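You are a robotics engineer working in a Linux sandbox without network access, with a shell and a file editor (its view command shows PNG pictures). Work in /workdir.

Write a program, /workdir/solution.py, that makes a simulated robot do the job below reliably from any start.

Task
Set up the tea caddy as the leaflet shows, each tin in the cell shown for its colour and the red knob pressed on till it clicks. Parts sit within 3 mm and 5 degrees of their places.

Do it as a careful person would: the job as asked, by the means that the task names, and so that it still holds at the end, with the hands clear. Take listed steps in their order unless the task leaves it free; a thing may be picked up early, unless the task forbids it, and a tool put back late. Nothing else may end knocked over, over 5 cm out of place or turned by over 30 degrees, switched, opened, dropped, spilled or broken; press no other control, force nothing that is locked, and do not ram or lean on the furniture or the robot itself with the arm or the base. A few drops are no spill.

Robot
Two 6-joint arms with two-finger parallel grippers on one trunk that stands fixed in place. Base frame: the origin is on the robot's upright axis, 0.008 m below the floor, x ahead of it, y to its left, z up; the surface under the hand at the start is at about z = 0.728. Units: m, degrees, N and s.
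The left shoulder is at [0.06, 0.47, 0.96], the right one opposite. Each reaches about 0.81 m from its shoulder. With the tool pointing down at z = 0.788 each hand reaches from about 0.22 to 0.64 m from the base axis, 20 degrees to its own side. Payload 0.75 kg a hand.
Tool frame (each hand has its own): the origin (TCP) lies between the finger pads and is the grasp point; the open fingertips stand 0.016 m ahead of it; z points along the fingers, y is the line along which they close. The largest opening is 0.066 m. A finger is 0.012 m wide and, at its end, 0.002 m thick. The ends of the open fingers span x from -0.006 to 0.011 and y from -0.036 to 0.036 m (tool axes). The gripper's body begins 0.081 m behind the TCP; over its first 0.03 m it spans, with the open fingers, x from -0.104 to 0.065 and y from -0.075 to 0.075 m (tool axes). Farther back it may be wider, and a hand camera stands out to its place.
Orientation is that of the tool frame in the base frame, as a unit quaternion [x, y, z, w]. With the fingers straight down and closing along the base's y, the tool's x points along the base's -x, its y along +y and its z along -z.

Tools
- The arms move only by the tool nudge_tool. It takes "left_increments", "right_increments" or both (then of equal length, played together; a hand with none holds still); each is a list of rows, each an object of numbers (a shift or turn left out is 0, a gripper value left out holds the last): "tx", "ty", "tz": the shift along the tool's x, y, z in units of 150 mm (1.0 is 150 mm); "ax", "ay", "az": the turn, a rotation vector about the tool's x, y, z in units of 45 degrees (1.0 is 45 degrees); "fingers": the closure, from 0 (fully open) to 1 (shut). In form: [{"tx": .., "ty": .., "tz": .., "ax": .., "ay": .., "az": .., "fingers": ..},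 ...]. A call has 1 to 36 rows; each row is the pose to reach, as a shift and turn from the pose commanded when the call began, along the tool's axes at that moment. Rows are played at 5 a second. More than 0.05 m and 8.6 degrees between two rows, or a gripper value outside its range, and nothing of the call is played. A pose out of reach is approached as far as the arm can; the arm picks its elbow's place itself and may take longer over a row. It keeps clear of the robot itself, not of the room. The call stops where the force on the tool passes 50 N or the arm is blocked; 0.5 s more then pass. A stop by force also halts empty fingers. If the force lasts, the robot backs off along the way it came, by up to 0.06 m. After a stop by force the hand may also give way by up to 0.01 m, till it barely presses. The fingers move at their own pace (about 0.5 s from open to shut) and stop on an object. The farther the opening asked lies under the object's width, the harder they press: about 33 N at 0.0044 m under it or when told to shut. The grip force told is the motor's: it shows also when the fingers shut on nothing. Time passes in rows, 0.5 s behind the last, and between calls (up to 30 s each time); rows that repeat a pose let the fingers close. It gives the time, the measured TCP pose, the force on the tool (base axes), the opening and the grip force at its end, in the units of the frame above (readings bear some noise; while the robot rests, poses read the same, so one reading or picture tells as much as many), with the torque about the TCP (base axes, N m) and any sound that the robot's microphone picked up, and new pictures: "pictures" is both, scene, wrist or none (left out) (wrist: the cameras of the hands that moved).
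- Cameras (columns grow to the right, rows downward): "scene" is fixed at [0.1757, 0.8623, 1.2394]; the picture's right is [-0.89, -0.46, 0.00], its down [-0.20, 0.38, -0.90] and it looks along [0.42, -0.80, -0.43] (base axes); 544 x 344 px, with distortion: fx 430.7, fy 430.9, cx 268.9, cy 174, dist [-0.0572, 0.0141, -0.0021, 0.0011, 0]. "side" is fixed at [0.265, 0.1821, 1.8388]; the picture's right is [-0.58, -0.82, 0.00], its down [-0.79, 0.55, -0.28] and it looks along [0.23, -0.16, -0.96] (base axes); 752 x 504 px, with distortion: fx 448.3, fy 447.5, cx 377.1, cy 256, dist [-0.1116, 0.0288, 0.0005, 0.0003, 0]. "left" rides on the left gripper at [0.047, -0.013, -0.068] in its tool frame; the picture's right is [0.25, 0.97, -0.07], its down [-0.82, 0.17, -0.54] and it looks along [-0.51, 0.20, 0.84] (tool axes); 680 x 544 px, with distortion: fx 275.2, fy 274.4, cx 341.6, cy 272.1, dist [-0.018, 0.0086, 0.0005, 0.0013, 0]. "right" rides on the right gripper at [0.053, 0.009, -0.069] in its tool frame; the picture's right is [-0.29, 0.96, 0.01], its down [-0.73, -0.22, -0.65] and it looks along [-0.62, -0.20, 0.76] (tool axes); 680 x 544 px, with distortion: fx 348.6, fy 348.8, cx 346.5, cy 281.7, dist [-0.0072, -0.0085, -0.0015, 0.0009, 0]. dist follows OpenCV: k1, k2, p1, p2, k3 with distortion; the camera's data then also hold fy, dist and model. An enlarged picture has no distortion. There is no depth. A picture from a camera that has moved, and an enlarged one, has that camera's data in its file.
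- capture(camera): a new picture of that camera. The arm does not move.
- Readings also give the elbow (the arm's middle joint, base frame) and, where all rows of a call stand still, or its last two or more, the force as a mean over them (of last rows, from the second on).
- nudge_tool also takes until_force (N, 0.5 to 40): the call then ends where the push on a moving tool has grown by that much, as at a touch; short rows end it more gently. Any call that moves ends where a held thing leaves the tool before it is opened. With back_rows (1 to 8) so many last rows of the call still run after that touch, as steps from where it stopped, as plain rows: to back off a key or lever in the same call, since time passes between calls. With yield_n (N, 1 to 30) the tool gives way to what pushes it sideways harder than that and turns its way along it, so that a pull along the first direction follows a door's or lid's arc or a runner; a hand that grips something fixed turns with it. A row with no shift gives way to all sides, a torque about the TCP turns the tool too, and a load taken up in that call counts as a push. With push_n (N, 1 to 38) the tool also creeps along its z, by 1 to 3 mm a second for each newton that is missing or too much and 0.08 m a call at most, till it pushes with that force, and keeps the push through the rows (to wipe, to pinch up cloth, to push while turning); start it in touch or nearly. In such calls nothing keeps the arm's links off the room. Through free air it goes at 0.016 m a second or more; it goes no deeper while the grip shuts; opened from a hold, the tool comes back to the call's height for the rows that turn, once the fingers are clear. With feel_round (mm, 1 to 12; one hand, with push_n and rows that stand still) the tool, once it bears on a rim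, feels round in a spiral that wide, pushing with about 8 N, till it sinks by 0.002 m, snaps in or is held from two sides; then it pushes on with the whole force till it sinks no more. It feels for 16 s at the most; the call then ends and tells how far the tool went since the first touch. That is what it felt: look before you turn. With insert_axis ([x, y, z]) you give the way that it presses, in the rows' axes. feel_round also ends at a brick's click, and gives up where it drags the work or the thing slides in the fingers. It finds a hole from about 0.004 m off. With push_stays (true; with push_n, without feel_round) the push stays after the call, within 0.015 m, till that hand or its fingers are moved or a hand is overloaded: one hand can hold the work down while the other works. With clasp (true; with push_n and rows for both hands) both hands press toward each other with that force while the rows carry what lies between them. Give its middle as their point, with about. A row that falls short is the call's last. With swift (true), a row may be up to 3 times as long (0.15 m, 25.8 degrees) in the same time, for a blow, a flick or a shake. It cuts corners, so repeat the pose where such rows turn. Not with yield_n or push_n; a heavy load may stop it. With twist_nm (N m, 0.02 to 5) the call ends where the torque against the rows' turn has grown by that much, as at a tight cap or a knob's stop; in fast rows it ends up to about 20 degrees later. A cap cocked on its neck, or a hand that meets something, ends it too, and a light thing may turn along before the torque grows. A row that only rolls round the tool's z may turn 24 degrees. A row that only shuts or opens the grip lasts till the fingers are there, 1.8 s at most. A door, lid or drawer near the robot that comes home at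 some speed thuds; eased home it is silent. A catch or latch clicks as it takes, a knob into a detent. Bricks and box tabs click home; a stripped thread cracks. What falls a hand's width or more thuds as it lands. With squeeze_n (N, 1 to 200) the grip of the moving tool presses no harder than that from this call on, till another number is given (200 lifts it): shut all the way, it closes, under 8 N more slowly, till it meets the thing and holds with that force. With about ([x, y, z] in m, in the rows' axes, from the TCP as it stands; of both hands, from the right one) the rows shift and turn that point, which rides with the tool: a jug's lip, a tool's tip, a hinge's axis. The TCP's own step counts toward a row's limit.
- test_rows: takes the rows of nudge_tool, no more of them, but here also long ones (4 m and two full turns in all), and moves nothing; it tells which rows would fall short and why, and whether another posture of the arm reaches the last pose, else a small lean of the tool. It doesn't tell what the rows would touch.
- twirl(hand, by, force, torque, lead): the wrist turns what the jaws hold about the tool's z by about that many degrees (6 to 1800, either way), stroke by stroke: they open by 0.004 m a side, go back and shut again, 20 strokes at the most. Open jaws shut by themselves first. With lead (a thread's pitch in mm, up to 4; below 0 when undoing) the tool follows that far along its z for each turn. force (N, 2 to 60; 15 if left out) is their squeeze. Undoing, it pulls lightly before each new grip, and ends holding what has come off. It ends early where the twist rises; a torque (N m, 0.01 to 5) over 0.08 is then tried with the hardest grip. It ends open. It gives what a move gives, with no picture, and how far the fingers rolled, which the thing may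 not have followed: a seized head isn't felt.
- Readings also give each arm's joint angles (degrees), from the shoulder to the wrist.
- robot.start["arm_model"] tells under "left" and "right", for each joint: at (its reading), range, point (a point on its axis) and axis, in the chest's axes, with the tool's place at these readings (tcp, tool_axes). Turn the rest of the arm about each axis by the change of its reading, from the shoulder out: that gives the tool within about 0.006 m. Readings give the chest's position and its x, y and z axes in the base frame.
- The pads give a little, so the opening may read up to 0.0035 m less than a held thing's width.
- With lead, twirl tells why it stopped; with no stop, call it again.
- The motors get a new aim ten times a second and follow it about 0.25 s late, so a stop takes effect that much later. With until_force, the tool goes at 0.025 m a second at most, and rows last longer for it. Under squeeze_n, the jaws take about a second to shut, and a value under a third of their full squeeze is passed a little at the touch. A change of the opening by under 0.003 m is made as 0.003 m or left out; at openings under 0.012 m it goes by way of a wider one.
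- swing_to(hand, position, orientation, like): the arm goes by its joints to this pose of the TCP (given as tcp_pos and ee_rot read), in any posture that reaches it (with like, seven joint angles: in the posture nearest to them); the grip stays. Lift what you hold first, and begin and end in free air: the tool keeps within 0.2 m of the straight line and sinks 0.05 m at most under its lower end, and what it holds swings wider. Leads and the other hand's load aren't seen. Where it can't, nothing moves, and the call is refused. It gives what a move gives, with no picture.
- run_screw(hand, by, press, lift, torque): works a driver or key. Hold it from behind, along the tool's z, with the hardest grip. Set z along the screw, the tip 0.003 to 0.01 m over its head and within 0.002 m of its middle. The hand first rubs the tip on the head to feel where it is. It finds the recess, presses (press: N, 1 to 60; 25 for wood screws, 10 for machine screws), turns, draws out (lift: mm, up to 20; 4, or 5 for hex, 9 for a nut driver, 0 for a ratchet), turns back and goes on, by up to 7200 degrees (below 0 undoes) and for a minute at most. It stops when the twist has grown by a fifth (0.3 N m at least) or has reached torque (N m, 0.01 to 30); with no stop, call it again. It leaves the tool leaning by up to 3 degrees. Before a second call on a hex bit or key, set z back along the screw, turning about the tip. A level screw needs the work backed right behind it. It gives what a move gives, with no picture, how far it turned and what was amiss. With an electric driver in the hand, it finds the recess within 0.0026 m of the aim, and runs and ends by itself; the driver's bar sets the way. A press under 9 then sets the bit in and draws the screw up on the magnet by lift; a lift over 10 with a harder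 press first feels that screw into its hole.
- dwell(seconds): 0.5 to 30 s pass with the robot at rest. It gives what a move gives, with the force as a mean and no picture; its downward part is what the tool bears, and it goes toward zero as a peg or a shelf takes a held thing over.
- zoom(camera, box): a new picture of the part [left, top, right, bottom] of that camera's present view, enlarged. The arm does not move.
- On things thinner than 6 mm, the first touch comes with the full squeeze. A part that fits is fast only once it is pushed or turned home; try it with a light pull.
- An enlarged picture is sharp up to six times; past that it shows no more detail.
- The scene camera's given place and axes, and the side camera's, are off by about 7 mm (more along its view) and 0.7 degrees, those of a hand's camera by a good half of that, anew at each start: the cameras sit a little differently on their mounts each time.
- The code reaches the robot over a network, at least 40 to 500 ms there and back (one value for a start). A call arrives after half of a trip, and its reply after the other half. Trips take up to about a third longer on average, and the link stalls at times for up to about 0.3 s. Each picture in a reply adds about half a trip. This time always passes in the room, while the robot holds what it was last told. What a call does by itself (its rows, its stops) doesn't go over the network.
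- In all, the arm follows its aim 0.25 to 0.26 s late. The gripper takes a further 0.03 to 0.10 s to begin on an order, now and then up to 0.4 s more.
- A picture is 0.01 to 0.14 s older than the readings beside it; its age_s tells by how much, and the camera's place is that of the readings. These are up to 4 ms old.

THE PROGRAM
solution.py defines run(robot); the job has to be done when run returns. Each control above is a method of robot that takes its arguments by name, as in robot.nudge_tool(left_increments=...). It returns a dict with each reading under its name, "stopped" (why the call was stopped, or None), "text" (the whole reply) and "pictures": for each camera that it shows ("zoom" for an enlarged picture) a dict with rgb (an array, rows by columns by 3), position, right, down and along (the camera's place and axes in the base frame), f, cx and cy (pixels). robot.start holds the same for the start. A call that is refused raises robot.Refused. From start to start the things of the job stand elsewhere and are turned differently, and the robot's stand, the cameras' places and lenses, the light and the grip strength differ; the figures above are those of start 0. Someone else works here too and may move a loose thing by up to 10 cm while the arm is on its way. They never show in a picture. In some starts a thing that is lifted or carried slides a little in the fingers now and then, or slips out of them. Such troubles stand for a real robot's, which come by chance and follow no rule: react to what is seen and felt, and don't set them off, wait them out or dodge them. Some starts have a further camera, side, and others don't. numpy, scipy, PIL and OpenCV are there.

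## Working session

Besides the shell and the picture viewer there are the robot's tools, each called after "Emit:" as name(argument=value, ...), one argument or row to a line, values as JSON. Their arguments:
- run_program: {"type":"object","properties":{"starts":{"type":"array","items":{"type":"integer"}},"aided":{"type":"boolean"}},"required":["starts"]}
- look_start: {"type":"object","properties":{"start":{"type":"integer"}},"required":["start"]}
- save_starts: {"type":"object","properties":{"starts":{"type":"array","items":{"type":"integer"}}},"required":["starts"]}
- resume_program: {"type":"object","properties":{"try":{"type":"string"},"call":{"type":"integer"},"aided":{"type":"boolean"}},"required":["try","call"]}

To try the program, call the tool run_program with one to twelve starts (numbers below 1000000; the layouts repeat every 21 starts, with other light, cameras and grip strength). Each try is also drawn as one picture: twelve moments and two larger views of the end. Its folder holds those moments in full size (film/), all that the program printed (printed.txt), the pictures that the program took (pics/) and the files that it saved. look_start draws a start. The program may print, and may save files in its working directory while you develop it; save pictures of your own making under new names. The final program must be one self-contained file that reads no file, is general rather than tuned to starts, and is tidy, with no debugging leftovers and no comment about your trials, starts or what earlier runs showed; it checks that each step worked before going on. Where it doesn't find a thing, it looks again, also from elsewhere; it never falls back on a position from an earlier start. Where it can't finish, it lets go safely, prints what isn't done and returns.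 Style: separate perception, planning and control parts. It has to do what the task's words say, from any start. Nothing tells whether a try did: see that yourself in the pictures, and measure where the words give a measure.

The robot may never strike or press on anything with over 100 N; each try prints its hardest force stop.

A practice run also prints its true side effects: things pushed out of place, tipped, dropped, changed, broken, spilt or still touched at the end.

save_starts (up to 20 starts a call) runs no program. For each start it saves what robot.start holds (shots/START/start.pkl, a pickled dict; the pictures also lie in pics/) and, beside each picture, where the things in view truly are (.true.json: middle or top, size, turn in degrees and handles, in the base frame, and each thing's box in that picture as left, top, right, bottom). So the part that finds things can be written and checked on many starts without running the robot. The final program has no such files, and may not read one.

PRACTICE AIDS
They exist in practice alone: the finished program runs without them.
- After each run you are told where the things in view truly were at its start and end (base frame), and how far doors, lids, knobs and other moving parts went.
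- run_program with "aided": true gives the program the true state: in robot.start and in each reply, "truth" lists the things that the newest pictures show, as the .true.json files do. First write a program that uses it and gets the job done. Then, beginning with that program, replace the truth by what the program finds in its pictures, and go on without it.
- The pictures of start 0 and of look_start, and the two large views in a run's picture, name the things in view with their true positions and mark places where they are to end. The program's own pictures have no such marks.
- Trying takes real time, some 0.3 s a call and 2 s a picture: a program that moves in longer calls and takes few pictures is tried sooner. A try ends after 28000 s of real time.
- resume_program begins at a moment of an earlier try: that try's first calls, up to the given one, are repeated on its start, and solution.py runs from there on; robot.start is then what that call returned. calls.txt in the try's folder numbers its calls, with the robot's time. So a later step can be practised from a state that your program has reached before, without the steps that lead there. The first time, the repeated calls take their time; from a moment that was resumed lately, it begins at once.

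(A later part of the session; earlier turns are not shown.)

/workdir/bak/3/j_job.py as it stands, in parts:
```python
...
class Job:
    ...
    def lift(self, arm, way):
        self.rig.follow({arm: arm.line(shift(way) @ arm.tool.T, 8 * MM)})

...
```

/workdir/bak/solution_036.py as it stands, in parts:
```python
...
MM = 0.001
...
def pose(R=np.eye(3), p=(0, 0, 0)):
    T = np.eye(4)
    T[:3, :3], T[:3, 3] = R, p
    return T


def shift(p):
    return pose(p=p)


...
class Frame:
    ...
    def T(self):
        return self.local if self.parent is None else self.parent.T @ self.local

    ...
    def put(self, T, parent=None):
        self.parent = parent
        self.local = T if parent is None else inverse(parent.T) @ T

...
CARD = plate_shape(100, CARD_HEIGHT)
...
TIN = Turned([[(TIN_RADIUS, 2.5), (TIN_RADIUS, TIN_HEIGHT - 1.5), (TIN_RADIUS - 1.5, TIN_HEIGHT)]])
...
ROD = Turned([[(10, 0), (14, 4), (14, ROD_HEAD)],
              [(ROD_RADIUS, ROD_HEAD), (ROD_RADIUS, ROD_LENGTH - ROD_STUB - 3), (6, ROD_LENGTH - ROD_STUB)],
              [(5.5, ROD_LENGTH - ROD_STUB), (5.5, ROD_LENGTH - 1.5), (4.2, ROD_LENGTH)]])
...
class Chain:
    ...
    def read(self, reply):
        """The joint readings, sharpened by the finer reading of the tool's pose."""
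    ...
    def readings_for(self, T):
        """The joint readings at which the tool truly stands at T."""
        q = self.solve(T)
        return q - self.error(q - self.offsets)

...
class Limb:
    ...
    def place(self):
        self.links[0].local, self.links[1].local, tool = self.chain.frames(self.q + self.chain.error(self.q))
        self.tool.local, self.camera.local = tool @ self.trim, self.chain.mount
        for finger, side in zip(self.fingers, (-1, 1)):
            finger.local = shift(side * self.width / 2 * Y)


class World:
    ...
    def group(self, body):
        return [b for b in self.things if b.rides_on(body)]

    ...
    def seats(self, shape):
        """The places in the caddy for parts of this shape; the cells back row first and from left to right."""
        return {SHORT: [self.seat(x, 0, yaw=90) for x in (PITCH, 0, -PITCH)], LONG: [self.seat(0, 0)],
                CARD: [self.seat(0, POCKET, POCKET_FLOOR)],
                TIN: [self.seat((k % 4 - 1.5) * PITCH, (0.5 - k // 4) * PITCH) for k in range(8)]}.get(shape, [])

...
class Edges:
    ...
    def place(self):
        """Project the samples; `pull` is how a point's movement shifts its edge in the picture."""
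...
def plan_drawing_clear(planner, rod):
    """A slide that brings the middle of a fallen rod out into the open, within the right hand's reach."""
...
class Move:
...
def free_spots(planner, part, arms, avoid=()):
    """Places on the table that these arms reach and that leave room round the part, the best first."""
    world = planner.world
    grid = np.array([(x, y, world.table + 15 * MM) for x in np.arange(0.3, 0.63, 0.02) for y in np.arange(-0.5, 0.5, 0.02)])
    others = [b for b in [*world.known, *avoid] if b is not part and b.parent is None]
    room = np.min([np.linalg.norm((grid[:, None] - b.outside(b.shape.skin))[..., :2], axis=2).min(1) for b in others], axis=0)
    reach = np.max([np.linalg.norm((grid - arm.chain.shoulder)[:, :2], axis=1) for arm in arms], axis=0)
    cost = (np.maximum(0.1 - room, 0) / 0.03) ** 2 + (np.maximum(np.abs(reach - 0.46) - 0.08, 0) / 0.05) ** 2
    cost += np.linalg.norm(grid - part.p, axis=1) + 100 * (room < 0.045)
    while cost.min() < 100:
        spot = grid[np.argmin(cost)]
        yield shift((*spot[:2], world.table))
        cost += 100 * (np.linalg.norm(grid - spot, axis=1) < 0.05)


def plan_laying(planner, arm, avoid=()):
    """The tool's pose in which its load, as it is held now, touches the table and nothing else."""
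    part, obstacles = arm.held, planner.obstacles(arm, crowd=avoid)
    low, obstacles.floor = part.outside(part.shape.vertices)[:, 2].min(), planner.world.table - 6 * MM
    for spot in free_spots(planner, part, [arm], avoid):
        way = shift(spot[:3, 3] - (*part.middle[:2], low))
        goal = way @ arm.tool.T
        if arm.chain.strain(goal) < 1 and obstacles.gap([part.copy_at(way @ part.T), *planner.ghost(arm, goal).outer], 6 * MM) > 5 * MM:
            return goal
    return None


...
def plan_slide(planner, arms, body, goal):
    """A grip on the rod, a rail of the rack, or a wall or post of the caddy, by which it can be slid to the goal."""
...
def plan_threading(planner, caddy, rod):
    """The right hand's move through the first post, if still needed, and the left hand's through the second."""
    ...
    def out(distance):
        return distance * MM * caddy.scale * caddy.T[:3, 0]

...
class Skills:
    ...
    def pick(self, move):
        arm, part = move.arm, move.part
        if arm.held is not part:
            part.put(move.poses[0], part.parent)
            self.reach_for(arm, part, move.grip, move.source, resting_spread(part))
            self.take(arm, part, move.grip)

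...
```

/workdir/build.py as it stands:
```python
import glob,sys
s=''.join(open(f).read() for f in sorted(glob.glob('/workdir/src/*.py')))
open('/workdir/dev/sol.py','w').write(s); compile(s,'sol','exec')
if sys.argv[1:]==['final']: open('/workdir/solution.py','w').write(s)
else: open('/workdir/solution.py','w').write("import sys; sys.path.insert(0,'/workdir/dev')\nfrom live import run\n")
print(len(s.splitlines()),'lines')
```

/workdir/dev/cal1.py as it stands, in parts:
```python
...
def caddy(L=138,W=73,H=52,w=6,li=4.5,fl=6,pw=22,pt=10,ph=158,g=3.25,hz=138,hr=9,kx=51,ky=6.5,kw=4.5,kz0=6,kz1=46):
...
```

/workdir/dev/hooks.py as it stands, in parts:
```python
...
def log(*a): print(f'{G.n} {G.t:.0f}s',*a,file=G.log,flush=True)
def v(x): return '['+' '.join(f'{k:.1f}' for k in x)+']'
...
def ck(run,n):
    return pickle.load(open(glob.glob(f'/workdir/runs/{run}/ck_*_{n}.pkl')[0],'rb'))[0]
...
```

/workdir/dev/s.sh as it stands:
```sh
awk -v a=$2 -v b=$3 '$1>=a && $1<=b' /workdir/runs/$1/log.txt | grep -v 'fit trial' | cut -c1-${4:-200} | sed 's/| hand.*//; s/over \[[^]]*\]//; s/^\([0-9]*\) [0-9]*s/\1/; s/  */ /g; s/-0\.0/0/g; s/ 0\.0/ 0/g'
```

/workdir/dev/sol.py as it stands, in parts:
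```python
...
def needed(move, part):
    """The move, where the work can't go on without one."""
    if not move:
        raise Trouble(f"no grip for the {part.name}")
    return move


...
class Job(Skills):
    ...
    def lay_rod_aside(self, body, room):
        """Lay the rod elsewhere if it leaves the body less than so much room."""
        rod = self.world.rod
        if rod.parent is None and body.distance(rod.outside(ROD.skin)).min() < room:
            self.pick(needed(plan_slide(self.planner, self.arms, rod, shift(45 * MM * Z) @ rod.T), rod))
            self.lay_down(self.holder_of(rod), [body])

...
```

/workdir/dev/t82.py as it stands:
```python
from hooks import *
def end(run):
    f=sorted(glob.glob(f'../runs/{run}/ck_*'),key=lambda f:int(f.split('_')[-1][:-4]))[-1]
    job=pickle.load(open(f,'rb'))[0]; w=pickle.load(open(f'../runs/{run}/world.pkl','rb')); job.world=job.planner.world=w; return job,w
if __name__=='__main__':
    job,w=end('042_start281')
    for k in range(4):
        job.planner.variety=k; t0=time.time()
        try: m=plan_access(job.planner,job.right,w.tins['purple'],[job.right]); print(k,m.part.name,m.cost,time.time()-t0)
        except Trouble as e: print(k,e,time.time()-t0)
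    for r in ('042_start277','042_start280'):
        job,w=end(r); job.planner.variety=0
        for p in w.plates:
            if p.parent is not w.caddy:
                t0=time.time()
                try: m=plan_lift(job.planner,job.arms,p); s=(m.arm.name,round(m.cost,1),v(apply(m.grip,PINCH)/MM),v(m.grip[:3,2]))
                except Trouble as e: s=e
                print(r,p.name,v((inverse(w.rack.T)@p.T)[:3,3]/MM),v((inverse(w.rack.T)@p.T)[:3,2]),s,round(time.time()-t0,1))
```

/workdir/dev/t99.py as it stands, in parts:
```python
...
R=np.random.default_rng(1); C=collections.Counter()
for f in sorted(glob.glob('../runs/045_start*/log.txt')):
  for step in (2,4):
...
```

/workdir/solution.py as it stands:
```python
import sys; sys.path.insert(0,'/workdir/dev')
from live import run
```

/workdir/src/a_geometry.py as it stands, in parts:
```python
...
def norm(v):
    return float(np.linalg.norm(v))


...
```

Emit:
run_program(
  starts=[321,334,319,324,323,328],
  aided=true,
)

```text
start 321: the program ran to its end; ended at 737 s after 385 calls; force stops 0; side effects: none; picture: runs/046_start321/film.png
truly, at the start (base frame, m): tea caddy middle [0.565, -0.02, 0.805], turned -99.0 degrees; short divider middle [0.404, 0.379, 0.759], turned -117.0 degrees; short divider middle [0.439, 0.362, 0.759], turned -117.0 degrees; short divider middle [0.473, 0.344, 0.759], turned -117.0 degrees; long divider middle [0.508, 0.327, 0.759], turned -117.0 degrees; tea menu card middle [0.542, 0.31, 0.793], turned -117.0 degrees; assam tea tin middle [0.347, -0.175, 0.771], turned -133.0 degrees; green tea tin middle [0.63, -0.3, 0.771], turned -49.0 degrees; chamomile tea tin middle [0.712, -0.195, 0.771], turned -31.0 degrees; mint tea tin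 middle [0.525, -0.331, 0.771], turned -112.0 degrees; rooibos tea tin middle [0.649, -0.236, 0.771], turned -80.0 degrees; berry tea tin middle [0.613, -0.376, 0.771], turned -86.0 degrees; jasmine tea tin middle [0.454, -0.314, 0.771], turned -98.0 degrees; chai tea tin middle [0.724, -0.335, 0.771], turned -79.0 degrees; caddy handle middle [0.432, 0.038, 0.753], turned -7.0 degrees; handle knob middle [0.398, -0.194, 0.74], turned -94.0 degrees
truly, at the end (base frame, m): tea caddy middle [0.289, 0.018, 0.805], turned -90.0 degrees; short divider middle [0.284, -0.044, 0.759], turned 0.0 degrees; short divider middle [0.284, 0.018, 0.759], turned -180.0 degrees; short divider middle [0.283, 0.081, 0.759], turned -180.0 degrees; long divider middle [0.283, 0.018, 0.759], turned -90.0 degrees; tea menu card middle [0.539, 0.312, 0.793], turned -116.0 degrees; assam tea tin middle [0.445, -0.437, 0.771], turned -178.0 degrees; green tea tin middle [0.63, -0.3, 0.771], turned -49.0 degrees; chamomile tea tin middle [0.712, -0.195, 0.771], turned -31.0 degrees; mint tea tin middle [0.525, -0.331, 0.771], turned -112.0 degrees; rooibos tea tin middle [0.649, -0.236, 0.771], turned -80.0 degrees; berry tea tin middle [0.613, -0.376, 0.771], turned -86.0 degrees; jasmine tea tin middle [0.454, -0.314, 0.771], turned -98.0 degrees; chai tea tin middle [0.724, -0.335, 0.771], turned -79.0 degrees; caddy handle middle [0.43, 0.026, 0.753], turned -7.0 degrees; handle knob middle [0.398, -0.194, 0.74], turned -94.0 degrees
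120 TEST shor. travel<hover<fetch<slot_in| 127 HEM | 285 TEST long. travel<hover<fetch<slot_in| 292 HEM | 317 DROP play<follow<travel<pass_on<plan_| DONE 381 JUDGE n=5 worst short divider 0.9

start 334: the program ran to its end; ended at 644 s after 349 calls; force stops 0; side effects: none; picture: runs/046_start334/film.png
truly, at the start (base frame, m): tea caddy middle [0.572, -0.029, 0.796], turned -95.0 degrees; short divider middle [0.417, 0.301, 0.75], turned -114.0 degrees; short divider middle [0.455, 0.298, 0.75], turned -114.0 degrees; short divider middle [0.49, 0.282, 0.75], turned -114.0 degrees; long divider middle [0.524, 0.267, 0.75], turned -114.0 degrees; tea menu card middle [0.558, 0.252, 0.783], turned -114.0 degrees; assam tea tin middle [0.744, -0.302, 0.762], turned -92.0 degrees; green tea tin middle [0.571, -0.458, 0.762], turned -139.0 degrees; chamomile tea tin middle [0.643, -0.437, 0.762], turned -32.0 degrees; mint tea tin middle [0.398, -0.338, 0.762], turned -95.0 degrees; rooibos tea tin middle [0.687, -0.161, 0.762], turned -73.0 degrees; berry tea tin middle [0.62, -0.247, 0.762], turned -38.0 degrees; jasmine tea tin middle [0.296, -0.3, 0.762], turned -113.0 degrees; chai tea tin middle [0.532, -0.336, 0.762], turned -114.0 degrees; caddy handle middle [0.415, -0.02, 0.744], turned -172.0 degrees; handle knob middle [0.466, -0.291, 0.732], turned -81.0 degrees
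truly, at the end (base frame, m): tea caddy middle [0.301, -0.033, 0.796], turned -89.0 degrees; short divider middle [0.295, -0.095, 0.75], turned -179.0 degrees; short divider middle [0.296, -0.033, 0.75], turned -179.0 degrees; short divider middle [0.294, 0.028, 0.75], turned -179.0 degrees; long divider middle [0.171, 0.187, 0.724], turned 96.0 degrees; tea menu card middle [0.555, 0.253, 0.783], turned -114.0 degrees; assam tea tin middle [0.744, -0.302, 0.762], turned -92.0 degrees; green tea tin middle [0.571, -0.458, 0.762], turned -139.0 degrees; chamomile tea tin middle [0.643, -0.437, 0.762], turned -32.0 degrees; mint tea tin middle [0.398, -0.338, 0.762], turned -95.0 degrees; rooibos tea tin middle [0.687, -0.161, 0.762], turned -73.0 degrees; berry tea tin middle [0.62, -0.247, 0.762], turned -38.0 degrees; jasmine tea tin middle [0.296, -0.3, 0.762], turned -113.0 degrees; chai tea tin middle [0.532, -0.336, 0.762], turned -114.0 degrees; caddy handle middle [0.417, -0.024, 0.744], turned -174.0 degrees; handle knob middle [0.466, -0.291, 0.732], turned -81.0 degrees
97 TEST shor. travel<hover<fetch<slot_in| 245 TEST long. travel<hover<fetch<slot_in| 273 no grip for the long divider. needed<free_plate<prepare| 280 no grip for the long divider. needed<free_plate<prepare| 289 no grip for the long divider. needed<free_plate<prepare| 298 no grip for the long divider. needed<free_plate<prepare| 307 no grip for the long divider. needed<free_plate<prepare| 316 no grip for the long divider. needed<free_plate<prepare| 325 no grip for the long divider. needed<free_plate<prepare| 334 no grip for the long divider. needed<free_plate<prepare| 343 no grip for the long divider. needed<free_plate<prepare| GAVE UP JUDGE n=4 worst short divider 1.3

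start 319: the program ran to its end; ended at 574 s after 327 calls; force stops 0; side effects: none; picture: runs/046_start319/film.png
truly, at the start (base frame, m): tea caddy middle [0.621, 0.12, 0.812], turned -84.0 degrees; short divider middle [0.428, 0.393, 0.761], turned -72.0 degrees; short divider middle [0.467, 0.406, 0.761], turned -72.0 degrees; short divider middle [0.507, 0.419, 0.761], turned -72.0 degrees; long divider middle [0.547, 0.432, 0.761], turned -72.0 degrees; tea menu card middle [0.587, 0.445, 0.799], turned -72.0 degrees; assam tea tin middle [0.576, -0.214, 0.774], turned -131.0 degrees; green tea tin middle [0.718, -0.124, 0.774], turned -73.0 degrees; chamomile tea tin middle [0.652, -0.342, 0.774], turned -43.0 degrees; mint tea tin middle [0.612, -0.104, 0.774], turned -100.0 degrees; rooibos tea tin middle [0.672, -0.252, 0.774], turned -87.0 degrees; berry tea tin middle [0.494, -0.327, 0.774], turned -74.0 degrees; jasmine tea tin middle [0.423, -0.168, 0.774], turned -101.0 degrees; chai tea tin middle [0.751, -0.238, 0.774], turned -110.0 degrees; caddy handle middle [0.478, 0.102, 0.755], turned -1.0 degrees; handle knob middle [0.366, 0.022, 0.741], turned -112.0 degrees
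truly, at the end (base frame, m): tea caddy middle [0.302, 0.013, 0.812], turned -91.0 degrees; short divider middle [0.295, -0.055, 0.761], turned -1.0 degrees; short divider middle [0.296, 0.013, 0.761], turned -1.0 degrees; short divider middle [0.298, 0.081, 0.761], turned 179.0 degrees; long divider middle [0.297, 0.013, 0.761], turned 89.0 degrees; tea menu card middle [0.586, 0.444, 0.799], turned -72.0 degrees; assam tea tin middle [0.576, -0.214, 0.774], turned -131.0 degrees; green tea tin middle [0.718, -0.124, 0.774], turned -73.0 degrees; chamomile tea tin middle [0.652, -0.342, 0.774], turned -43.0 degrees; mint tea tin middle [0.612, -0.104, 0.774], turned -100.0 degrees; rooibos tea tin middle [0.672, -0.252, 0.774], turned -87.0 degrees; berry tea tin middle [0.494, -0.327, 0.774], turned -74.0 degrees; jasmine tea tin middle [0.477, -0.144, 0.774], turned -100.0 degrees; chai tea tin middle [0.751, -0.238, 0.774], turned -110.0 degrees; caddy handle middle [0.479, 0.102, 0.755], turned -2.0 degrees; handle knob middle [0.365, 0.254, 0.741], turned -82.0 degrees
45  white tin unseen. track<size_up<reach_for<pick<fet| 126 TEST shor. travel<hover<fetch<slot_in| 270 TEST long. travel<hover<fetch<slot_in| DONE 323 JUDGE n=5 worst long divider 0.6

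start 324: the program ran to its end; ended at 496 s after 331 calls; force stops 0; side effects: none; picture: runs/046_start324/film.png
truly, at the start (base frame, m): tea caddy middle [0.579, -0.058, 0.797], turned -88.0 degrees; short divider middle [0.513, 0.28, 0.746], turned -74.0 degrees; short divider middle [0.553, 0.292, 0.746], turned -74.0 degrees; short divider middle [0.594, 0.303, 0.746], turned -74.0 degrees; long divider middle [0.634, 0.315, 0.746], turned -74.0 degrees; tea menu card middle [0.675, 0.327, 0.783], turned -74.0 degrees; assam tea tin middle [0.403, -0.461, 0.759], turned -131.0 degrees; green tea tin middle [0.664, -0.379, 0.759], turned -148.0 degrees; chamomile tea tin middle [0.36, -0.304, 0.759], turned -60.0 degrees; mint tea tin middle [0.569, -0.261, 0.759], turned -103.0 degrees; rooibos tea tin middle [0.444, -0.201, 0.759], turned -94.0 degrees; berry tea tin middle [0.487, -0.465, 0.759], turned -81.0 degrees; jasmine tea tin middle [0.72, -0.225, 0.759], turned -110.0 degrees; chai tea tin middle [0.52, -0.361, 0.759], turned -109.0 degrees; caddy handle middle [0.418, 0.016, 0.739], turned -168.0 degrees; handle knob middle [0.434, -0.285, 0.725], turned -94.0 degrees
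truly, at the end (base frame, m): tea caddy middle [0.278, 0.0, 0.797], turned -91.0 degrees; short divider middle [0.271, -0.069, 0.746], turned 179.0 degrees; short divider middle [0.272, 0.0, 0.746], turned -1.0 degrees; short divider middle [0.274, 0.068, 0.746], turned 179.0 degrees; long divider middle [0.272, 0.0, 0.746], turned 89.0 degrees; tea menu card middle [0.675, 0.327, 0.783], turned -74.0 degrees; assam tea tin middle [0.403, -0.461, 0.759], turned -131.0 degrees; green tea tin middle [0.664, -0.379, 0.759], turned -148.0 degrees; chamomile tea tin middle [0.36, -0.304, 0.759], turned -60.0 degrees; mint tea tin middle [0.569, -0.261, 0.759], turned -103.0 degrees; rooibos tea tin middle [0.444, -0.201, 0.759], turned -94.0 degrees; berry tea tin middle [0.487, -0.465, 0.759], turned -81.0 degrees; jasmine tea tin middle [0.72, -0.225, 0.759], turned -110.0 degrees; chai tea tin middle [0.52, -0.361, 0.759], turned -109.0 degrees; caddy handle middle [0.38, 0.292, 0.725], turned -135.0 degrees; handle knob middle [0.434, -0.285, 0.725], turned -94.0 degrees
97 TEST shor. travel<hover<fetch<slot_in| 104 HEM | 257 TEST long. travel<hover<fetch<slot_in| 264 HEM | DONE 327 JUDGE n=5 worst short divider 0.7

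start 323: the program ran to its end; ended at 486 s after 238 calls; force stops 0; side effects: none; picture: runs/046_start323/film.png
truly, at the start (base frame, m): tea caddy middle [0.622, 0.097, 0.792], turned -103.0 degrees; short divider middle [0.49, 0.427, 0.742], turned -106.0 degrees; short divider middle [0.53, 0.42, 0.742], turned -106.0 degrees; short divider middle [0.57, 0.409, 0.742], turned -106.0 degrees; long divider middle [0.609, 0.397, 0.742], turned -106.0 degrees; tea menu card middle [0.648, 0.386, 0.779], turned -106.0 degrees; assam tea tin middle [0.635, -0.176, 0.755], turned -114.0 degrees; green tea tin middle [0.561, -0.371, 0.755], turned -126.0 degrees; chamomile tea tin middle [0.431, -0.365, 0.755], turned -81.0 degrees; mint tea tin middle [0.433, -0.249, 0.755], turned -101.0 degrees; rooibos tea tin middle [0.725, -0.152, 0.755], turned -72.0 degrees; berry tea tin middle [0.737, -0.247, 0.755], turned -76.0 degrees; jasmine tea tin middle [0.549, -0.249, 0.755], turned -123.0 degrees; chai tea tin middle [0.624, -0.247, 0.755], turned -89.0 degrees; caddy handle middle [0.468, 0.136, 0.736], turned 177.0 degrees; handle knob middle [0.57, -0.154, 0.722], turned -85.0 degrees
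truly, at the end (base frame, m): tea caddy middle [0.306, 0.021, 0.792], turned -90.0 degrees; short divider middle [0.582, 0.161, 0.714], turned -136.0 degrees; short divider middle [0.531, 0.42, 0.742], turned -106.0 degrees; short divider middle [0.57, 0.409, 0.742], turned -106.0 degrees; long divider middle [0.61, 0.397, 0.742], turned -106.0 degrees; tea menu card middle [0.649, 0.386, 0.779], turned -106.0 degrees; assam tea tin middle [0.635, -0.176, 0.755], turned -114.0 degrees; green tea tin middle [0.561, -0.371, 0.755], turned -126.0 degrees; chamomile tea tin middle [0.431, -0.365, 0.755], turned -81.0 degrees; mint tea tin middle [0.433, -0.249, 0.755], turned -101.0 degrees; rooibos tea tin middle [0.725, -0.152, 0.755], turned -72.0 degrees; berry tea tin middle [0.737, -0.247, 0.755], turned -76.0 degrees; jasmine tea tin middle [0.549, -0.249, 0.755], turned -123.0 degrees; chai tea tin middle [0.624, -0.247, 0.755], turned -89.0 degrees; caddy handle middle [0.404, 0.32, 0.723], turned -3.0 degrees; handle knob middle [0.57, -0.154, 0.722], turned -85.0 degrees
92 TEST shor. travel<hover<fetch<slot_in| 99 HEM | 135 no grip for the short divider. needed<free_plate<prepare| 143 no grip for the short divider. needed<free_plate<prepare| 160 a pose was out of reach. play<follow<settle<reach_for<pic| 168 no grip for the short divider. needed<free_plate<prepare| 179  left hand can't reach its place. line<settle<reach_for<pick<pass_| 186 no grip for the short divider. needed<free_plate<prepare| 200 a pose was out of reach. play<follow<settle<reach_for<pic| 215 a pose was out of reach. play<follow<settle<reach_for<pic| 231 a pose was out of reach. play<follow<settle<reach_for<pic| GAVE UP JUDGE n=1 worst caddy 0.0

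start 328: the program ran to its end; ended at 618 s after 345 calls; force stops 0; side effects: none; picture: runs/046_start328/film.png
truly, at the start (base frame, m): tea caddy middle [0.585, -0.05, 0.79], turned -116.0 degrees; short divider middle [0.475, 0.318, 0.741], turned -104.0 degrees; short divider middle [0.514, 0.308, 0.741], turned -104.0 degrees; short divider middle [0.553, 0.299, 0.741], turned -104.0 degrees; long divider middle [0.592, 0.289, 0.741], turned -104.0 degrees; tea menu card middle [0.631, 0.279, 0.776], turned -104.0 degrees; assam tea tin middle [0.52, -0.409, 0.753], turned -142.0 degrees; green tea tin middle [0.703, -0.281, 0.753], turned -81.0 degrees; chamomile tea tin middle [0.344, -0.242, 0.753], turned -92.0 degrees; mint tea tin middle [0.636, -0.251, 0.753], turned -83.0 degrees; rooibos tea tin middle [0.537, -0.326, 0.753], turned -81.0 degrees; berry tea tin middle [0.396, -0.426, 0.753], turned -92.0 degrees; jasmine tea tin middle [0.596, -0.451, 0.753], turned -107.0 degrees; chai tea tin middle [0.698, -0.354, 0.753], turned -107.0 degrees; caddy handle middle [0.452, 0.005, 0.735], turned 165.0 degrees; handle knob middle [0.543, -0.263, 0.721], turned -74.0 degrees
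truly, at the end (base frame, m): tea caddy middle [0.295, 0.022, 0.79], turned -90.0 degrees; short divider middle [0.289, -0.043, 0.741], turned 179.0 degrees; short divider middle [0.29, 0.023, 0.741], turned -1.0 degrees; short divider middle [0.29, 0.088, 0.741], turned 179.0 degrees; long divider middle [0.289, 0.023, 0.741], turned -91.0 degrees; tea menu card middle [0.627, 0.28, 0.776], turned -106.0 degrees; assam tea tin middle [0.52, -0.409, 0.753], turned -142.0 degrees; green tea tin middle [0.703, -0.281, 0.753], turned -81.0 degrees; chamomile tea tin middle [0.344, -0.242, 0.753], turned -92.0 degrees; mint tea tin middle [0.636, -0.251, 0.753], turned -83.0 degrees; rooibos tea tin middle [0.537, -0.326, 0.753], turned -81.0 degrees; berry tea tin middle [0.396, -0.426, 0.753], turned -92.0 degrees; jasmine tea tin middle [0.596, -0.451, 0.753], turned -107.0 degrees; chai tea tin middle [0.698, -0.354, 0.753], turned -107.0 degrees; caddy handle middle [0.454, 0.003, 0.735], turned 165.0 degrees; handle knob middle [0.543, -0.263, 0.721], turned -74.0 degrees
101 TEST shor. travel<hover<fetch<slot_in| 108 HEM | 263 TEST long. travel<hover<fetch<slot_in| 270 HEM | 294  long divider has swivelled in the fingers. track_held<pass_on<plan_plate<sl| DONE 341 JUDGE n=5 worst short divider 0.7
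```

```bash
cd /workdir && cp bak/solution_036.py solution.py && cd dev && cat > t100.py <<'EOF'
from t82 import *
for r in ('046_start323','046_start324'):
    job,w=end(r); P=job.planner; P.variety=0
    for k in range(6):
        t0=time.time(); m=plan_threading(P,w.caddy,w.rod,3 if k==0 else 20)
        print(r,v(w.rod.middle/MM),v(w.rod.T[:3,2]),m and m[0].cost)
        if m: break
        d=plan_drawing_clear(P,job.right,w.rod)
        if d: w.rod.put(d.poses[-1]); print('  slide',d.arm.name,round(d.cost,1),round(time.time()-t0,1))
EOF
python3 t100.py; cd ..; bash dev/s.sh 046_start321 292 320 160 | grep -vE "settle|WATCH"; bash dev/s.sh 046_start328 283 298 160 | grep -vE "settle|WATCH"
```

```text
046_start323 [400.5 319.2 723.3] [0.1 1.0 0.0] None
  slide left 0.2 0.3
046_start323 [356.8 261.8 723.3] [-0.3 1.0 0.0] None
046_start323 [356.8 261.8 723.3] [-0.3 1.0 0.0] None
046_start323 [356.8 261.8 723.3] [-0.3 1.0 0.0] None
046_start323 [356.8 261.8 723.3] [-0.3 1.0 0.0] None
046_start323 [356.8 261.8 723.3] [-0.3 1.0 0.0] None
046_start324 [380.2 294.3 724.2] [-0.6 0.8 -0.0] None
  slide left 0.2 0.3
046_start324 [347.2 240.3 724.2] [-0.6 0.8 -0.0] None
046_start324 [347.2 240.3 724.2] [-0.6 0.8 -0.0] None
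046_start324 [347.2 240.3 724.2] [-0.6 0.8 -0.0] None
046_start324 [347.2 240.3 724.2] [-0.6 0.8 -0.0] None
046_start324 [347.2 240.3 724.2] [-0.6 0.8 -0.0] None
292 rackgone 723 561 0.68 [0.7 -3.8 0.8 -0.2 0 0.7]
292 gone [] of 3
292 found long divider [443.4 168.4 763.9] [-101.3 10.5 -26.4]
292 PRINT 292 HEM 
292 FREE_PLATE long divider
292 SLIDE
293 . travel l 22 [473.0 180.9 825.0] w 56.7 F [1.1 -1.1 1.4]
297 TAKE left long divider
298 . grip l 2 [473.3 182.2 779.3] w 41.4 F [1.1 -0.8 1.2]
300 . slide l 41 [372.6 247.4 778.0] w 41.4 F [3.2 -1.9 -1.5]
301 . ease l 2 [372.3 247.6 778.4] w 41.4 F [0.0 -0.3 -1.1]
301 LET_GO left
302 . grip l 2 [372.3 247.6 778.4] w 56.4 F [-0.5 0.3 -0.3]
304 . move_by l 7 [372.0 247.1 825.2] w 56.4 F [-0.2 0 -2.6]
306 . travel l 4 [380.6 249.5 794.0] w 56.4 F [-1.9 0.9 1.1]
309 . ease l 2 [379.0 249.4 746.2] w 56.4 F [-1.5 1.7 0.6]
312 . ease l 2 [379.2 249.0 745.7] w 56.4 F [-0.6 1.1 3.6]
312 TAKE left long divider
313 . grip l 2 [379.1 249.1 745.7] w 41.4 F [0.0 0.2 0.8]
313 SLOT_IN long divider
314 . move_by l 8 [380.2 248.4 795.4] w 41.4 F [1.1 -0.4 -2.5]
315 !! ['stopped in row 5 (left hand): the held thing left the tool; the commanded pose is now the measured one'] [0.3792, 0.2521, 0.8921] [0.3426, -0.3293
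317 PRINT 317 Trouble: DROP play<follow<travel<pass_on<plan_
317 RECOVER long divider
317 REVIEW long divider
318 . travel r 2 [341.2 -329.8 1052.1] w 66.0 F [2.4 0 -0.3]
319 . travel l 9 [263.9 250.5 1018.1] w 66.0 F [1.9 -1.2 0.3]
284 . travel l 2 [429.6 163.6 775.4] w 58.3 F [-0.1 1.1 -1.7]
289 TAKE left long divider
290 . grip l 2 [428.5 165.1 726.8] w 43.4 F [3.6 -2.4 0.2]
290 SLOT_IN long divider
291 . move_by l 8 [427.4 165.9 775.7] w 43.4 F [4.2 -4.0 -2.9]
293 . travel l 63 [462.3 21.8 915.9] w 43.4 F [1.0 -0.9 0]
294 PRINT 294 Trouble: the long divider has swivelled in the fingers. track_held<pass_on<plan_plate<sl
294 RECOVER long divider
294 SLOT_IN long divider
297 . travel l 99 [424.1 16.4 972.6] w 43.2 F [-1.3 4.9 1.1]
```

```bash
cd /workdir && PYTHONPATH=. python3 - <<'EOF'
from dev.ed import *
sub('h_planning','''    for spot in free_spots(planner, part, [arm], avoid):
        way =''','''    for spot in free_spots(planner, part, [arm, planner.arms[1] if part.shape is ROD else arm], avoid):
        way =''')
EOF
python3 build.py && cp bak/solution_036.py solution.py && cd dev && cat > t101.py <<'EOF'
from t82 import *
import re
for f in sorted(glob.glob('../runs/045_start*/log.txt')+glob.glob('../runs/041_start*/log.txt')):
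    run=f.split('/')[2]; n=re.search(r'^(\d+) \d+s CHECKPOINT 2$',open(f).read(),re.M)
    if not n: continue
    job=ck(run,n.group(1)); w=job.world; P=job.planner; P.variety=0; rod=w.rod
    m=plan_slide(P,job.arms,rod,shift(.045*Z)@rod.T); arm=m.arm
    T=shift(.045*Z)@rod.T; arm.q=arm.chain.readings_for(T@m.grip); arm.trim=pose(); arm.width=.016; arm.place(); rod.put(T,arm.tool); arm.held=rod
    g=plan_laying(P,arm,[])
    if g is None: print(run,arm.name,'no laying'); continue
    rod.put(g@rod.local); arm.held=None; out=[v(rod.middle/MM)]
    for t,s in zip(w.tins.values(),w.seats(TIN)): t.put(w.caddy.T@s,w.caddy)
    w.card.put(w.caddy.T@w.seats(CARD)[0],w.caddy)
    for k in range(4):
        m=plan_threading(P,w.caddy,w.rod,3 if k==0 else 20)
        if m: out.append(round(m[0].cost,1)); break
        d=plan_drawing_clear(P,job.right,w.rod)
        if d: w.rod.put(d.poses[-1]); out.append('slide')
    print(run,arm.name,*out)
EOF
python3 t101.py
```

```text
3051 lines
041_start252 left [580.0 180.0 743.2] slide 1.3
041_start257 left [500.0 120.0 736.8] 2.6
041_start261 left [480.0 60.0 727.2] 0.8
041_start264 left [300.0 400.0 739.7] slide
041_start266 right [440.0 -480.0 743.2] 0.1
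041_start267 right [400.0 -460.0 726.8] 0.1
041_start269 left [300.0 360.0 746.0]
041_start271 right [520.0 -120.0 735.6] 0.1
045_start316 left [500.0 100.0 737.8] 2.2
045_start318 left [520.0 120.0 730.2] 2.9
045_start319 left [420.0 120.0 744.6] slide 0.5
045_start321 left [500.0 60.0 739.8] 0.6
045_start323 left [520.0 120.0 725.5] slide 3.3
045_start324 left [480.0 60.0 728.7] 0.5
045_start327 left [300.0 400.0 739.0] slide
045_start328 left [300.0 340.0 722.9]
045_start332 left [360.0 340.0 746.6] slide
045_start334 right [520.0 -120.0 737.8] 0.1
```

```bash
cd /workdir/dev && sed -i 's/m=plan_slide(P,job.arms,rod,shift(.045\*Z)@rod.T)/m=plan_slide(P,[job.right],rod,shift(.045*Z)@rod.T)/' t101.py && python3 t101.py; grep -l "LAY_DOWN" ../runs/0[34]*/log.txt
```

```text
041_start252 right [600.0 -320.0 743.2] 0.1
041_start257 right [500.0 -500.0 736.8] 0.1
041_start261 right [600.0 -500.0 727.2] 0.5
041_start264 right [620.0 -480.0 739.7] 0.2
041_start266 right [440.0 -480.0 743.2] 0.1
041_start267 right [400.0 -460.0 726.8] 0.1
041_start269 right [420.0 -220.0 746.0] 0.1
041_start271 right [520.0 -120.0 735.6] 0.1
045_start316 right [540.0 -440.0 737.8] 0.1
045_start318 right [560.0 -480.0 730.2] 0.1
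045_start319 right [440.0 -440.0 744.6] 0.1
045_start321 right [560.0 -500.0 739.8] 0.1
045_start323 right [480.0 -480.0 725.5] 0.1
045_start324 right [620.0 -500.0 728.7] 0.5
045_start327 right [620.0 -480.0 739.0] 0.2
045_start328 right [620.0 -500.0 722.9] 0.2
045_start332 right [440.0 -200.0 746.6] 0.1
045_start334 right [520.0 -120.0 737.8] 0.1
../runs/031_start16/log.txt
../runs/031_start4/log.txt
../runs/032_start11/log.txt
../runs/033_start108/log.txt
../runs/039_start249/log.txt
../runs/043_start303/log.txt
../runs/046_start323/log.txt
../runs/046_start324/log.txt
```

```bash
cd /workdir && PYTHONPATH=. python3 - <<'EOF'
from dev.ed import *
sub('h_planning','[arm, planner.arms[1] if part.shape is ROD else arm], avoid','[arm], avoid')
sub('h_planning','cost += np.linalg.norm(grid - part.p, axis=1) + 100','cost += np.linalg.norm(grid - part.middle, axis=1) + 100')
sub('k_job','''            self.pick(needed(plan_slide(self.planner, self.arms, rod, shift(45 * MM * Z) @ rod.T), rod))
''','''            lift = partial(plan_slide, self.planner, body=rod, goal=shift(45 * MM * Z) @ rod.T)
            self.pick(needed(lift([self.right]) or lift([self.left]), rod))
''')
EOF
python3 build.py && cp bak/solution_036.py solution.py; cat src/a_geometry.py src/b_shapes.py src/d_kinematics.py; cat build.py
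```

```text
3052 lines
import contextlib
import itertools
import os
from collections import Counter
from functools import cache, partial

os.environ.setdefault("OPENBLAS_NUM_THREADS", "1")

import cv2
import numpy as np
from scipy.ndimage import gaussian_filter
from scipy.optimize import least_squares, linear_sum_assignment
from scipy.spatial import ConvexHull
from scipy.spatial.transform import Rotation

cv2.setNumThreads(1)

MM = 0.001
DEG = np.pi / 180
TABLE_GUESS = 0.725   # only where the search begins; the height is measured
X, Y, Z = np.eye(3)


class Trouble(Exception):
    """A step could not be done or could not be confirmed."""


# =============================================================================
# Geometry
# =============================================================================

def norm(v):
    return float(np.linalg.norm(v))


def unit(v):
    return v / (np.linalg.norm(v, axis=-1, keepdims=True) + 1e-12)


def turn(rotvec):
    return cv2.Rodrigues(np.asarray(rotvec, float))[0]


def rotvec(R):
    return Rotation.from_matrix(R).as_rotvec()


def pose(R=np.eye(3), p=(0, 0, 0)):
    T = np.eye(4)
    T[:3, :3], T[:3, 3] = R, p
    return T


def shift(p):
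    return pose(p=p)


def inverse(T):
    return pose(T[:3, :3].T, -T[:3, :3].T @ T[:3, 3])


def apply(T, points):
    return np.asarray(points) @ T[:3, :3].T + T[:3, 3]


def twist(xi):
    """The pose for a shift xi[:3] and a turn xi[3:]."""
    return pose(turn(xi[3:]), xi[:3])


def difference(A, B):
    """Shift and turn that lead from A to B, in A's axes."""
    D = inverse(A) @ B
    return np.r_[D[:3, 3], rotvec(D[:3, :3])]


def between(A, B, share):
    return A @ twist(share * difference(A, B))


def steps_between(A, B, step):
    """Poses on the straight way from A to B, at most a step and four degrees apart."""
    way = difference(A, B)
    count = int(max(norm(way[:3]) / step, norm(way[3:]) / (4 * DEG))) + 1
    return [between(A, B, k / count) for k in range(1, count + 1)]


def yaw_of(T):
    return float(np.arctan2(T[1, 0], T[0, 0]))


def wrap(angle):
    return (angle + np.pi) % (2 * np.pi) - np.pi


class Frame:
    """A pose that rides on a parent frame, or stands in the base frame."""

    def __init__(self, local, parent=None):
        self.local, self.parent = local, parent

    @property
    def T(self):
        return self.local if self.parent is None else self.parent.T @ self.local

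    @property
    def p(self):
        return self.T[:3, 3]

    def put(self, T, parent=None):
        self.parent = parent
        self.local = T if parent is None else inverse(parent.T) @ T

    def rides_on(self, other):
        return self is other or (self.parent is not None and self.parent.rides_on(other))


# =============================================================================
# Shapes of the parts (mm, at nominal size; the common scale is measured)
# =============================================================================

# Colours as log(R/G), log(G/B).
CHROMA = {
    "table": (-0.10, 0.02), "grey": (0.0, 0.0), "oak": (0.40, 0.62), "birch": (0.16, 0.32), "blue": (0.0, -1.30),
    "red": (1.25, 0.15), "orange": (0.72, 0.95), "yellow": (0.17, 1.45), "green": (-0.75, 0.80),
    "teal": (-1.05, -0.05), "purple": (0.62, -1.0), "white": (0.02, 0.03), "black": (0.0, -0.05),
}
DARK_COLOURS = ("grey", "black")
TIN_COLOURS = ("red", "orange", "yellow", "green", "teal", "purple", "white", "black")


def hull_planes(points):
    return np.unique(np.round(ConvexHull(points).equations, 7), axis=0)


def corners(lo, hi):
    return np.array(list(itertools.product(*zip(lo, hi))), float)


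def skin_points(vertices, spacing=12 * MM):
    """Points along the edges and face diagonals of a convex solid, with its corners."""
    pairs = {tuple(sorted(pair)) for face in ConvexHull(vertices).simplices for pair in itertools.combinations(face, 2)}
    points = np.vstack([np.linspace(vertices[a], vertices[b], int(2 * norm(vertices[a] - vertices[b]) / spacing) + 2)
                        for a, b in pairs])
    points = points[np.argsort(-np.linalg.norm((points - vertices.mean(0)) / np.ptp(vertices, axis=0), axis=1))]
    return np.vstack([vertices, points[np.unique(points // spacing, axis=0, return_index=True)[1]]])


class Shape:
    """Convex solids for occlusion and clearance, and edge samples for fitting.

    An edge sample is a point, the edge's direction there and a direction out of the material.
    """

    def __init__(self, solids, lines=()):
        self.solids = [np.asarray(s, float) * MM for s in solids]
        planes = [hull_planes(s) for s in self.solids]
        most = max(map(len, planes))
        self.planes = np.array([np.resize(p, (most, 4)) for p in planes], np.float32).transpose(1, 0, 2)
        self.vertices = np.vstack(self.solids)
        self.centre = (self.vertices.min(0) + self.vertices.max(0)) / 2
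        self.radius = np.linalg.norm(self.vertices - self.centre, axis=1).max()
        self.skin = np.vstack([skin_points(s) for s in self.solids])
        cloud = np.random.default_rng(0).uniform(self.vertices.min(0), self.vertices.max(0), (300, 3))
        self.core = cloud[self.distance(cloud) < 0]
        first, samples = self.solids[0], []
        for a, b in lines:
            faces = planes[0][np.abs(planes[0] @ np.r_[(first[a] + first[b]) / 2, 1]) < 1e-6]
            samples += [(p, unit(first[b] - first[a]), unit(faces[:, :3].sum(0)))
                        for p in np.linspace(first[a], first[b], int(norm(first[b] - first[a]) / MM) + 2)[1:-1]]
        self.edges, self.paint = np.reshape(samples, (-1, 3, 3)), np.zeros((0, 3, 3))

    def edge_samples(self, eye):
        return self.edges

    def distance(self, points):
        """A lower bound of each point's distance from the shape; below 0 inside."""
        return (self.planes[..., :3] @ points.T.astype(np.float32) + self.planes[..., 3:]).max(0).min(0)

    def hit(self, eye, rays):
        """How far along each ray the shape is first met (inf if never)."""
        slope = self.planes[..., :3] @ rays.T.astype(np.float32)
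        slope[slope == 0] = 1e-12
        t = -(self.planes[..., :3] @ eye.astype(np.float32) + self.planes[..., 3])[..., None] / slope
        enter = np.where(slope < 0, t, 0).max(0)
        leave = np.where(slope > 0, t, np.inf).min(0)
        return np.where(enter < leave, enter, np.inf).min(0)


class Blocks(Shape):
    """A union of boxes, each given as (x0, x1, y0, y1, z0, z1)."""

    def __init__(self, boxes, spacing=3.0):
        boxes = [(np.minimum(b[0::2], b[1::2]), np.maximum(b[0::2], b[1::2])) for b in boxes]
        super().__init__([corners(lo, hi) for lo, hi in boxes])
        samples = []
        for (lo, hi), a, su, sv in itertools.product(boxes, range(3), (-1, 1), (-1, 1)):
            along, u, v = np.eye(3)[a], su * np.eye(3)[a - 1], sv * np.eye(3)[a - 2]
            half = (hi - lo) / 2
            count = max(1, int((2 * half[a] - 3) / spacing))
            steps = (np.arange(count) - (count - 1) / 2) * spacing
            points = ((lo + hi) / 2 + half * (u + v) + np.outer(steps, along)) * MM
            free = np.all([self.distance(points + 0.1 * MM * d) > 0 for d in (u + v, u - v, v - u)], axis=0)
            samples += [(p, along, unit(u + v)) for p in points[free]]
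        self.edges = np.array(samples)

    def add_hole(self, centre, radius):
        """Add the rim of a hole that runs along x."""
        angle = np.linspace(0, 2 * np.pi, 24, endpoint=False)[:, None]
        radial = np.cos(angle) * Y + np.sin(angle) * Z
        rim = (np.asarray(centre) + radius * radial) * MM
        face = X if self.distance(rim[:1] + 0.1 * MM * X)[0] > 0 else -X
        self.edges = np.vstack([self.edges, np.stack([rim, np.cross(X, radial), unit(face - radial)], 1)])


class Turned(Shape):
    """A body of revolution about z; each section is a convex profile of (radius, z) points."""

    def __init__(self, sections, spacing=3.0):
        angle = np.linspace(0, 2 * np.pi, 16, endpoint=False)
        super().__init__([[(r * np.cos(a), r * np.sin(a), z) for r, z in s for a in angle] for s in sections])
        self.sections, self.spacing = [np.array(s) * MM for s in sections], spacing * MM

    def add_band(self, radius, low, high):
        """Add the two borders of a bright band."""
        angle = np.linspace(0, 2 * np.pi, 48, endpoint=False)[:, None]
        radial = np.cos(angle) * X + np.sin(angle) * Y
        self.paint = np.vstack([np.stack([(radius * radial + z * Z) * MM, np.cross(Z, radial), 0 * radial + toward], 1)
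                                for z, toward in ((low, Z), (high, -Z))])

    def edge_samples(self, eye):
        samples = []
        for profile in self.sections:
            steps = np.diff(np.vstack([(0, profile[0, 1]), profile, (0, profile[-1, 1])]), axis=0)
            normals = unit(np.c_[steps[:, 1], -steps[:, 0]])
            for k, (r, z) in enumerate(profile):
                angle = np.linspace(0, 2 * np.pi, int(2 * np.pi * r / self.spacing) + 6, endpoint=False)[:, None]
                radial = np.cos(angle) * X + np.sin(angle) * Y
                points = r * radial + z * Z
                below, above = (n[0] * radial + n[1] * Z for n in normals[k:k + 2])
                seen = (((eye - points) * below).sum(1) > 0) | (((eye - points) * above).sum(1) > 0)
                samples.append(np.stack([points, np.cross(Z, radial), unit(below + above)], 1)[seen])
            for (r, z0), (r1, z1) in zip(profile, profile[1:]):
                if r == r1 and norm(eye[:2]) > 1.02 * r:
                    for side in (-1, 1):
                        out = turn(Z * (np.arctan2(eye[1], eye[0]) + side * np.arccos(r / norm(eye[:2])))) @ X
                        heights = np.arange(z0 + self.spacing / 2, z1, self.spacing)
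                        samples.append(np.reshape([(r * out + z * Z, Z, out) for z in heights], (-1, 3, 3)))
        return np.vstack(samples)


class Body(Frame):
    def __init__(self, name, shape, colour, local, scale=1.0, parent=None):
        super().__init__(local, parent)
        self.name, self.shape, self.colour, self.scale = name, shape, colour, scale
        self.lost = False

    @property
    def upright(self):
        return self.T[2, 2] > 0.9

    @property
    def middle(self):
        return self.outside(self.shape.centre)

    @property
    def bottom(self):
        return self.outside(self.shape.vertices)[:, 2].min()

    def flipped(self, T):
        """The pose T with the body turned upside down about its middle."""
        middle = shift(self.shape.centre * self.scale)
        return T @ middle @ pose(turn(X * np.pi)) @ inverse(middle)

    def copy_at(self, local, parent=None):
        return Body(self.name, self.shape, self.colour, local, self.scale, parent)

    def at(self, x, y, z):
        """The point with these nominal coordinates (mm), in the base frame."""
        return apply(self.T, np.array([x, y, z]) * MM * self.scale)

    def outside(self, points):
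        return apply(self.T, np.asarray(points) * self.scale)

    def inside(self, points):
        return apply(inverse(self.T), points) / self.scale

    def distance(self, points):
        return self.shape.distance(self.inside(points)) * self.scale


# =============================================================================
# The arms as the program knows them
# =============================================================================

UPPER_ARM, FOREARM, HAND, CRANK = 0.30585, 0.3, 0.1997, 0.196
REACH = 0.596
MOVING_JOINTS = [0, 1, 3, 4, 5, 6]


class Chain:
    """One arm's kinematics, with the errors of its readings and the mount of its camera."""

    def __init__(self, name, start):
        model = start["arm_model"][name]
        self.name, self.side = name, 1 if name == "left" else -1
        self.shoulder = np.add(start["chest position"], model["point"][1])
        self.signs = np.where([1, 0, 0, 1, 0, 1], np.sign(model["axis"][0][2]), 1)
        self.limits = np.array(model["range"])[MOVING_JOINTS] * DEG
        self.limits[4, 0] = 12 * DEG   # a straight wrist would make the forearm spin
        self.offsets, self.sag = np.zeros(6), np.zeros(6)
        self.mount = inverse(self.forward(self.read(start))) @ camera_pose(start["pictures"][name])
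        self.palm = palm_shape(self.mount[:3, 3])

    def frames(self, q):
        """The poses of upper arm, forearm and tool."""
        waist = turn(Z * q[0])
        upper = pose(waist @ turn(Y * (q[1] + CRANK)), self.shoulder)
        fore = pose(waist @ turn(Y * (q[1] + q[2])), apply(upper, Z * UPPER_ARM))
        R = fore[:3, :3] @ turn(Z * q[3]) @ turn(Y * q[4]) @ turn(Z * q[5])
        return upper, fore, pose(R, apply(fore, Z * FOREARM) + HAND * R[:, 2])

    def forward(self, q):
        return self.frames(q)[2]

    def jacobian(self, q, point=(0, 0, 0)):
        """Shift of a point of the tool, and the tool's turn, per turn of each joint."""
        upper, fore, tool = self.frames(q)
        axes = np.array([Z, upper[:3, 1], fore[:3, 1], fore[:3, 2], fore[:3, :3] @ turn(Z * q[3]) @ Y, tool[:3, 2]])
        pivots = np.array([self.shoulder] * 2 + [fore[:3, 3]] * 2 + [apply(fore, Z * FOREARM)] * 2)
        return np.vstack([np.cross(axes, apply(tool, point) - pivots).T, axes.T])

    def wrist(self, T):
        return T[:3, 3] - HAND * T[:3, 2] - self.shoulder

    def solve(self, T):
        w = self.wrist(T)
        bend = np.arccos(np.clip((w @ w - UPPER_ARM ** 2 - FOREARM ** 2) / (2 * UPPER_ARM * FOREARM), -1, 1))
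        lean = np.arctan2(norm(w[:2]), w[2]) - np.arctan2(FOREARM * np.sin(bend), UPPER_ARM + FOREARM * np.cos(bend))
        waist = np.arctan2(w[1], w[0])
        M = (turn(Z * waist) @ turn(Y * (lean + bend))).T @ T[:3, :3]
        return np.array([waist, lean - CRANK, bend + CRANK, np.arctan2(M[1, 2], M[0, 2]),
                         np.arccos(np.clip(M[2, 2], -1, 1)), np.arctan2(M[2, 1], -M[2, 0])])

    def read(self, reply):
        """The joint readings, sharpened by the finer reading of the tool's pose."""
        q = np.array(reply[self.name + "_joint angles"])[MOVING_JOINTS] * self.signs * DEG
        T = self.forward(q)
        gap = np.r_[reply[self.name + "_tcp_pos"] - T[:3, 3],
                    rotvec(Rotation.from_quat(reply[self.name + "_ee_rot"]).as_matrix() @ T[:3, :3].T)]
        J, weights = self.jacobian(q), np.repeat([200.0, 1.0], 3)
        return q + np.linalg.solve(J.T * weights @ J + np.eye(6), J.T @ (weights * gap))

    def levers(self, q):
        """The lever of the hand's weight about each joint."""
        return -self.jacobian(q, (-0.01, 0, -0.1))[2]

    def error(self, q):
        return self.offsets + self.sag * self.levers(q)

    def readings_for(self, T):
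        """The joint readings at which the tool truly stands at T."""
        q = self.solve(T)
        return q - self.error(q - self.offsets)

    def strain(self, T):
        """0 for an easy posture, 1 where the arm's range ends."""
        reach = norm(self.wrist(T))
        if reach > REACH:
            return 1 + (reach - REACH) / 0.03
        q = self.solve(T) - self.offsets
        room = np.minimum(q - self.limits[:, 0], self.limits[:, 1] - q).min()
        return max(0, 1 + (reach - REACH) / 0.03, 1 - (room - 3 * DEG) / (12 * DEG), 1 + (0.2 - reach) / 0.04)


class Limb:
    """The bodies of an arm at one moment. trim is what a picture has added to the tool's pose."""

    def __init__(self, chain, q, width):
        self.chain, self.q, self.width, self.trim = chain, q, width, pose()
        self.tool = Body("hand", chain.palm, "grey", pose())
        self.camera = Frame(chain.mount, self.tool)
        self.fingers = [Body("finger", shape, "grey", pose(), parent=self.tool) for shape in FINGERS]
        self.links = [Body("arm", shape, "grey", pose()) for shape in LINKS]
        self.bodies = [self.tool, *self.fingers, *self.links]
        self.outer = [self.tool, *self.fingers, self.links[1]]
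        self.place()

    def place(self):
        self.links[0].local, self.links[1].local, tool = self.chain.frames(self.q + self.chain.error(self.q))
        self.tool.local, self.camera.local = tool @ self.trim, self.chain.mount
        for finger, side in zip(self.fingers, (-1, 1)):
            finger.local = shift(side * self.width / 2 * Y)
import glob,sys
s=''.join(open(f).read() for f in sorted(glob.glob('/workdir/src/*.py')))
open('/workdir/dev/sol.py','w').write(s); compile(s,'sol','exec')
if sys.argv[1:]==['final']: open('/workdir/solution.py','w').write(s)
else: open('/workdir/solution.py','w').write("import sys; sys.path.insert(0,'/workdir/dev')\nfrom live import run\n")
print(len(s.splitlines()),'lines')
```

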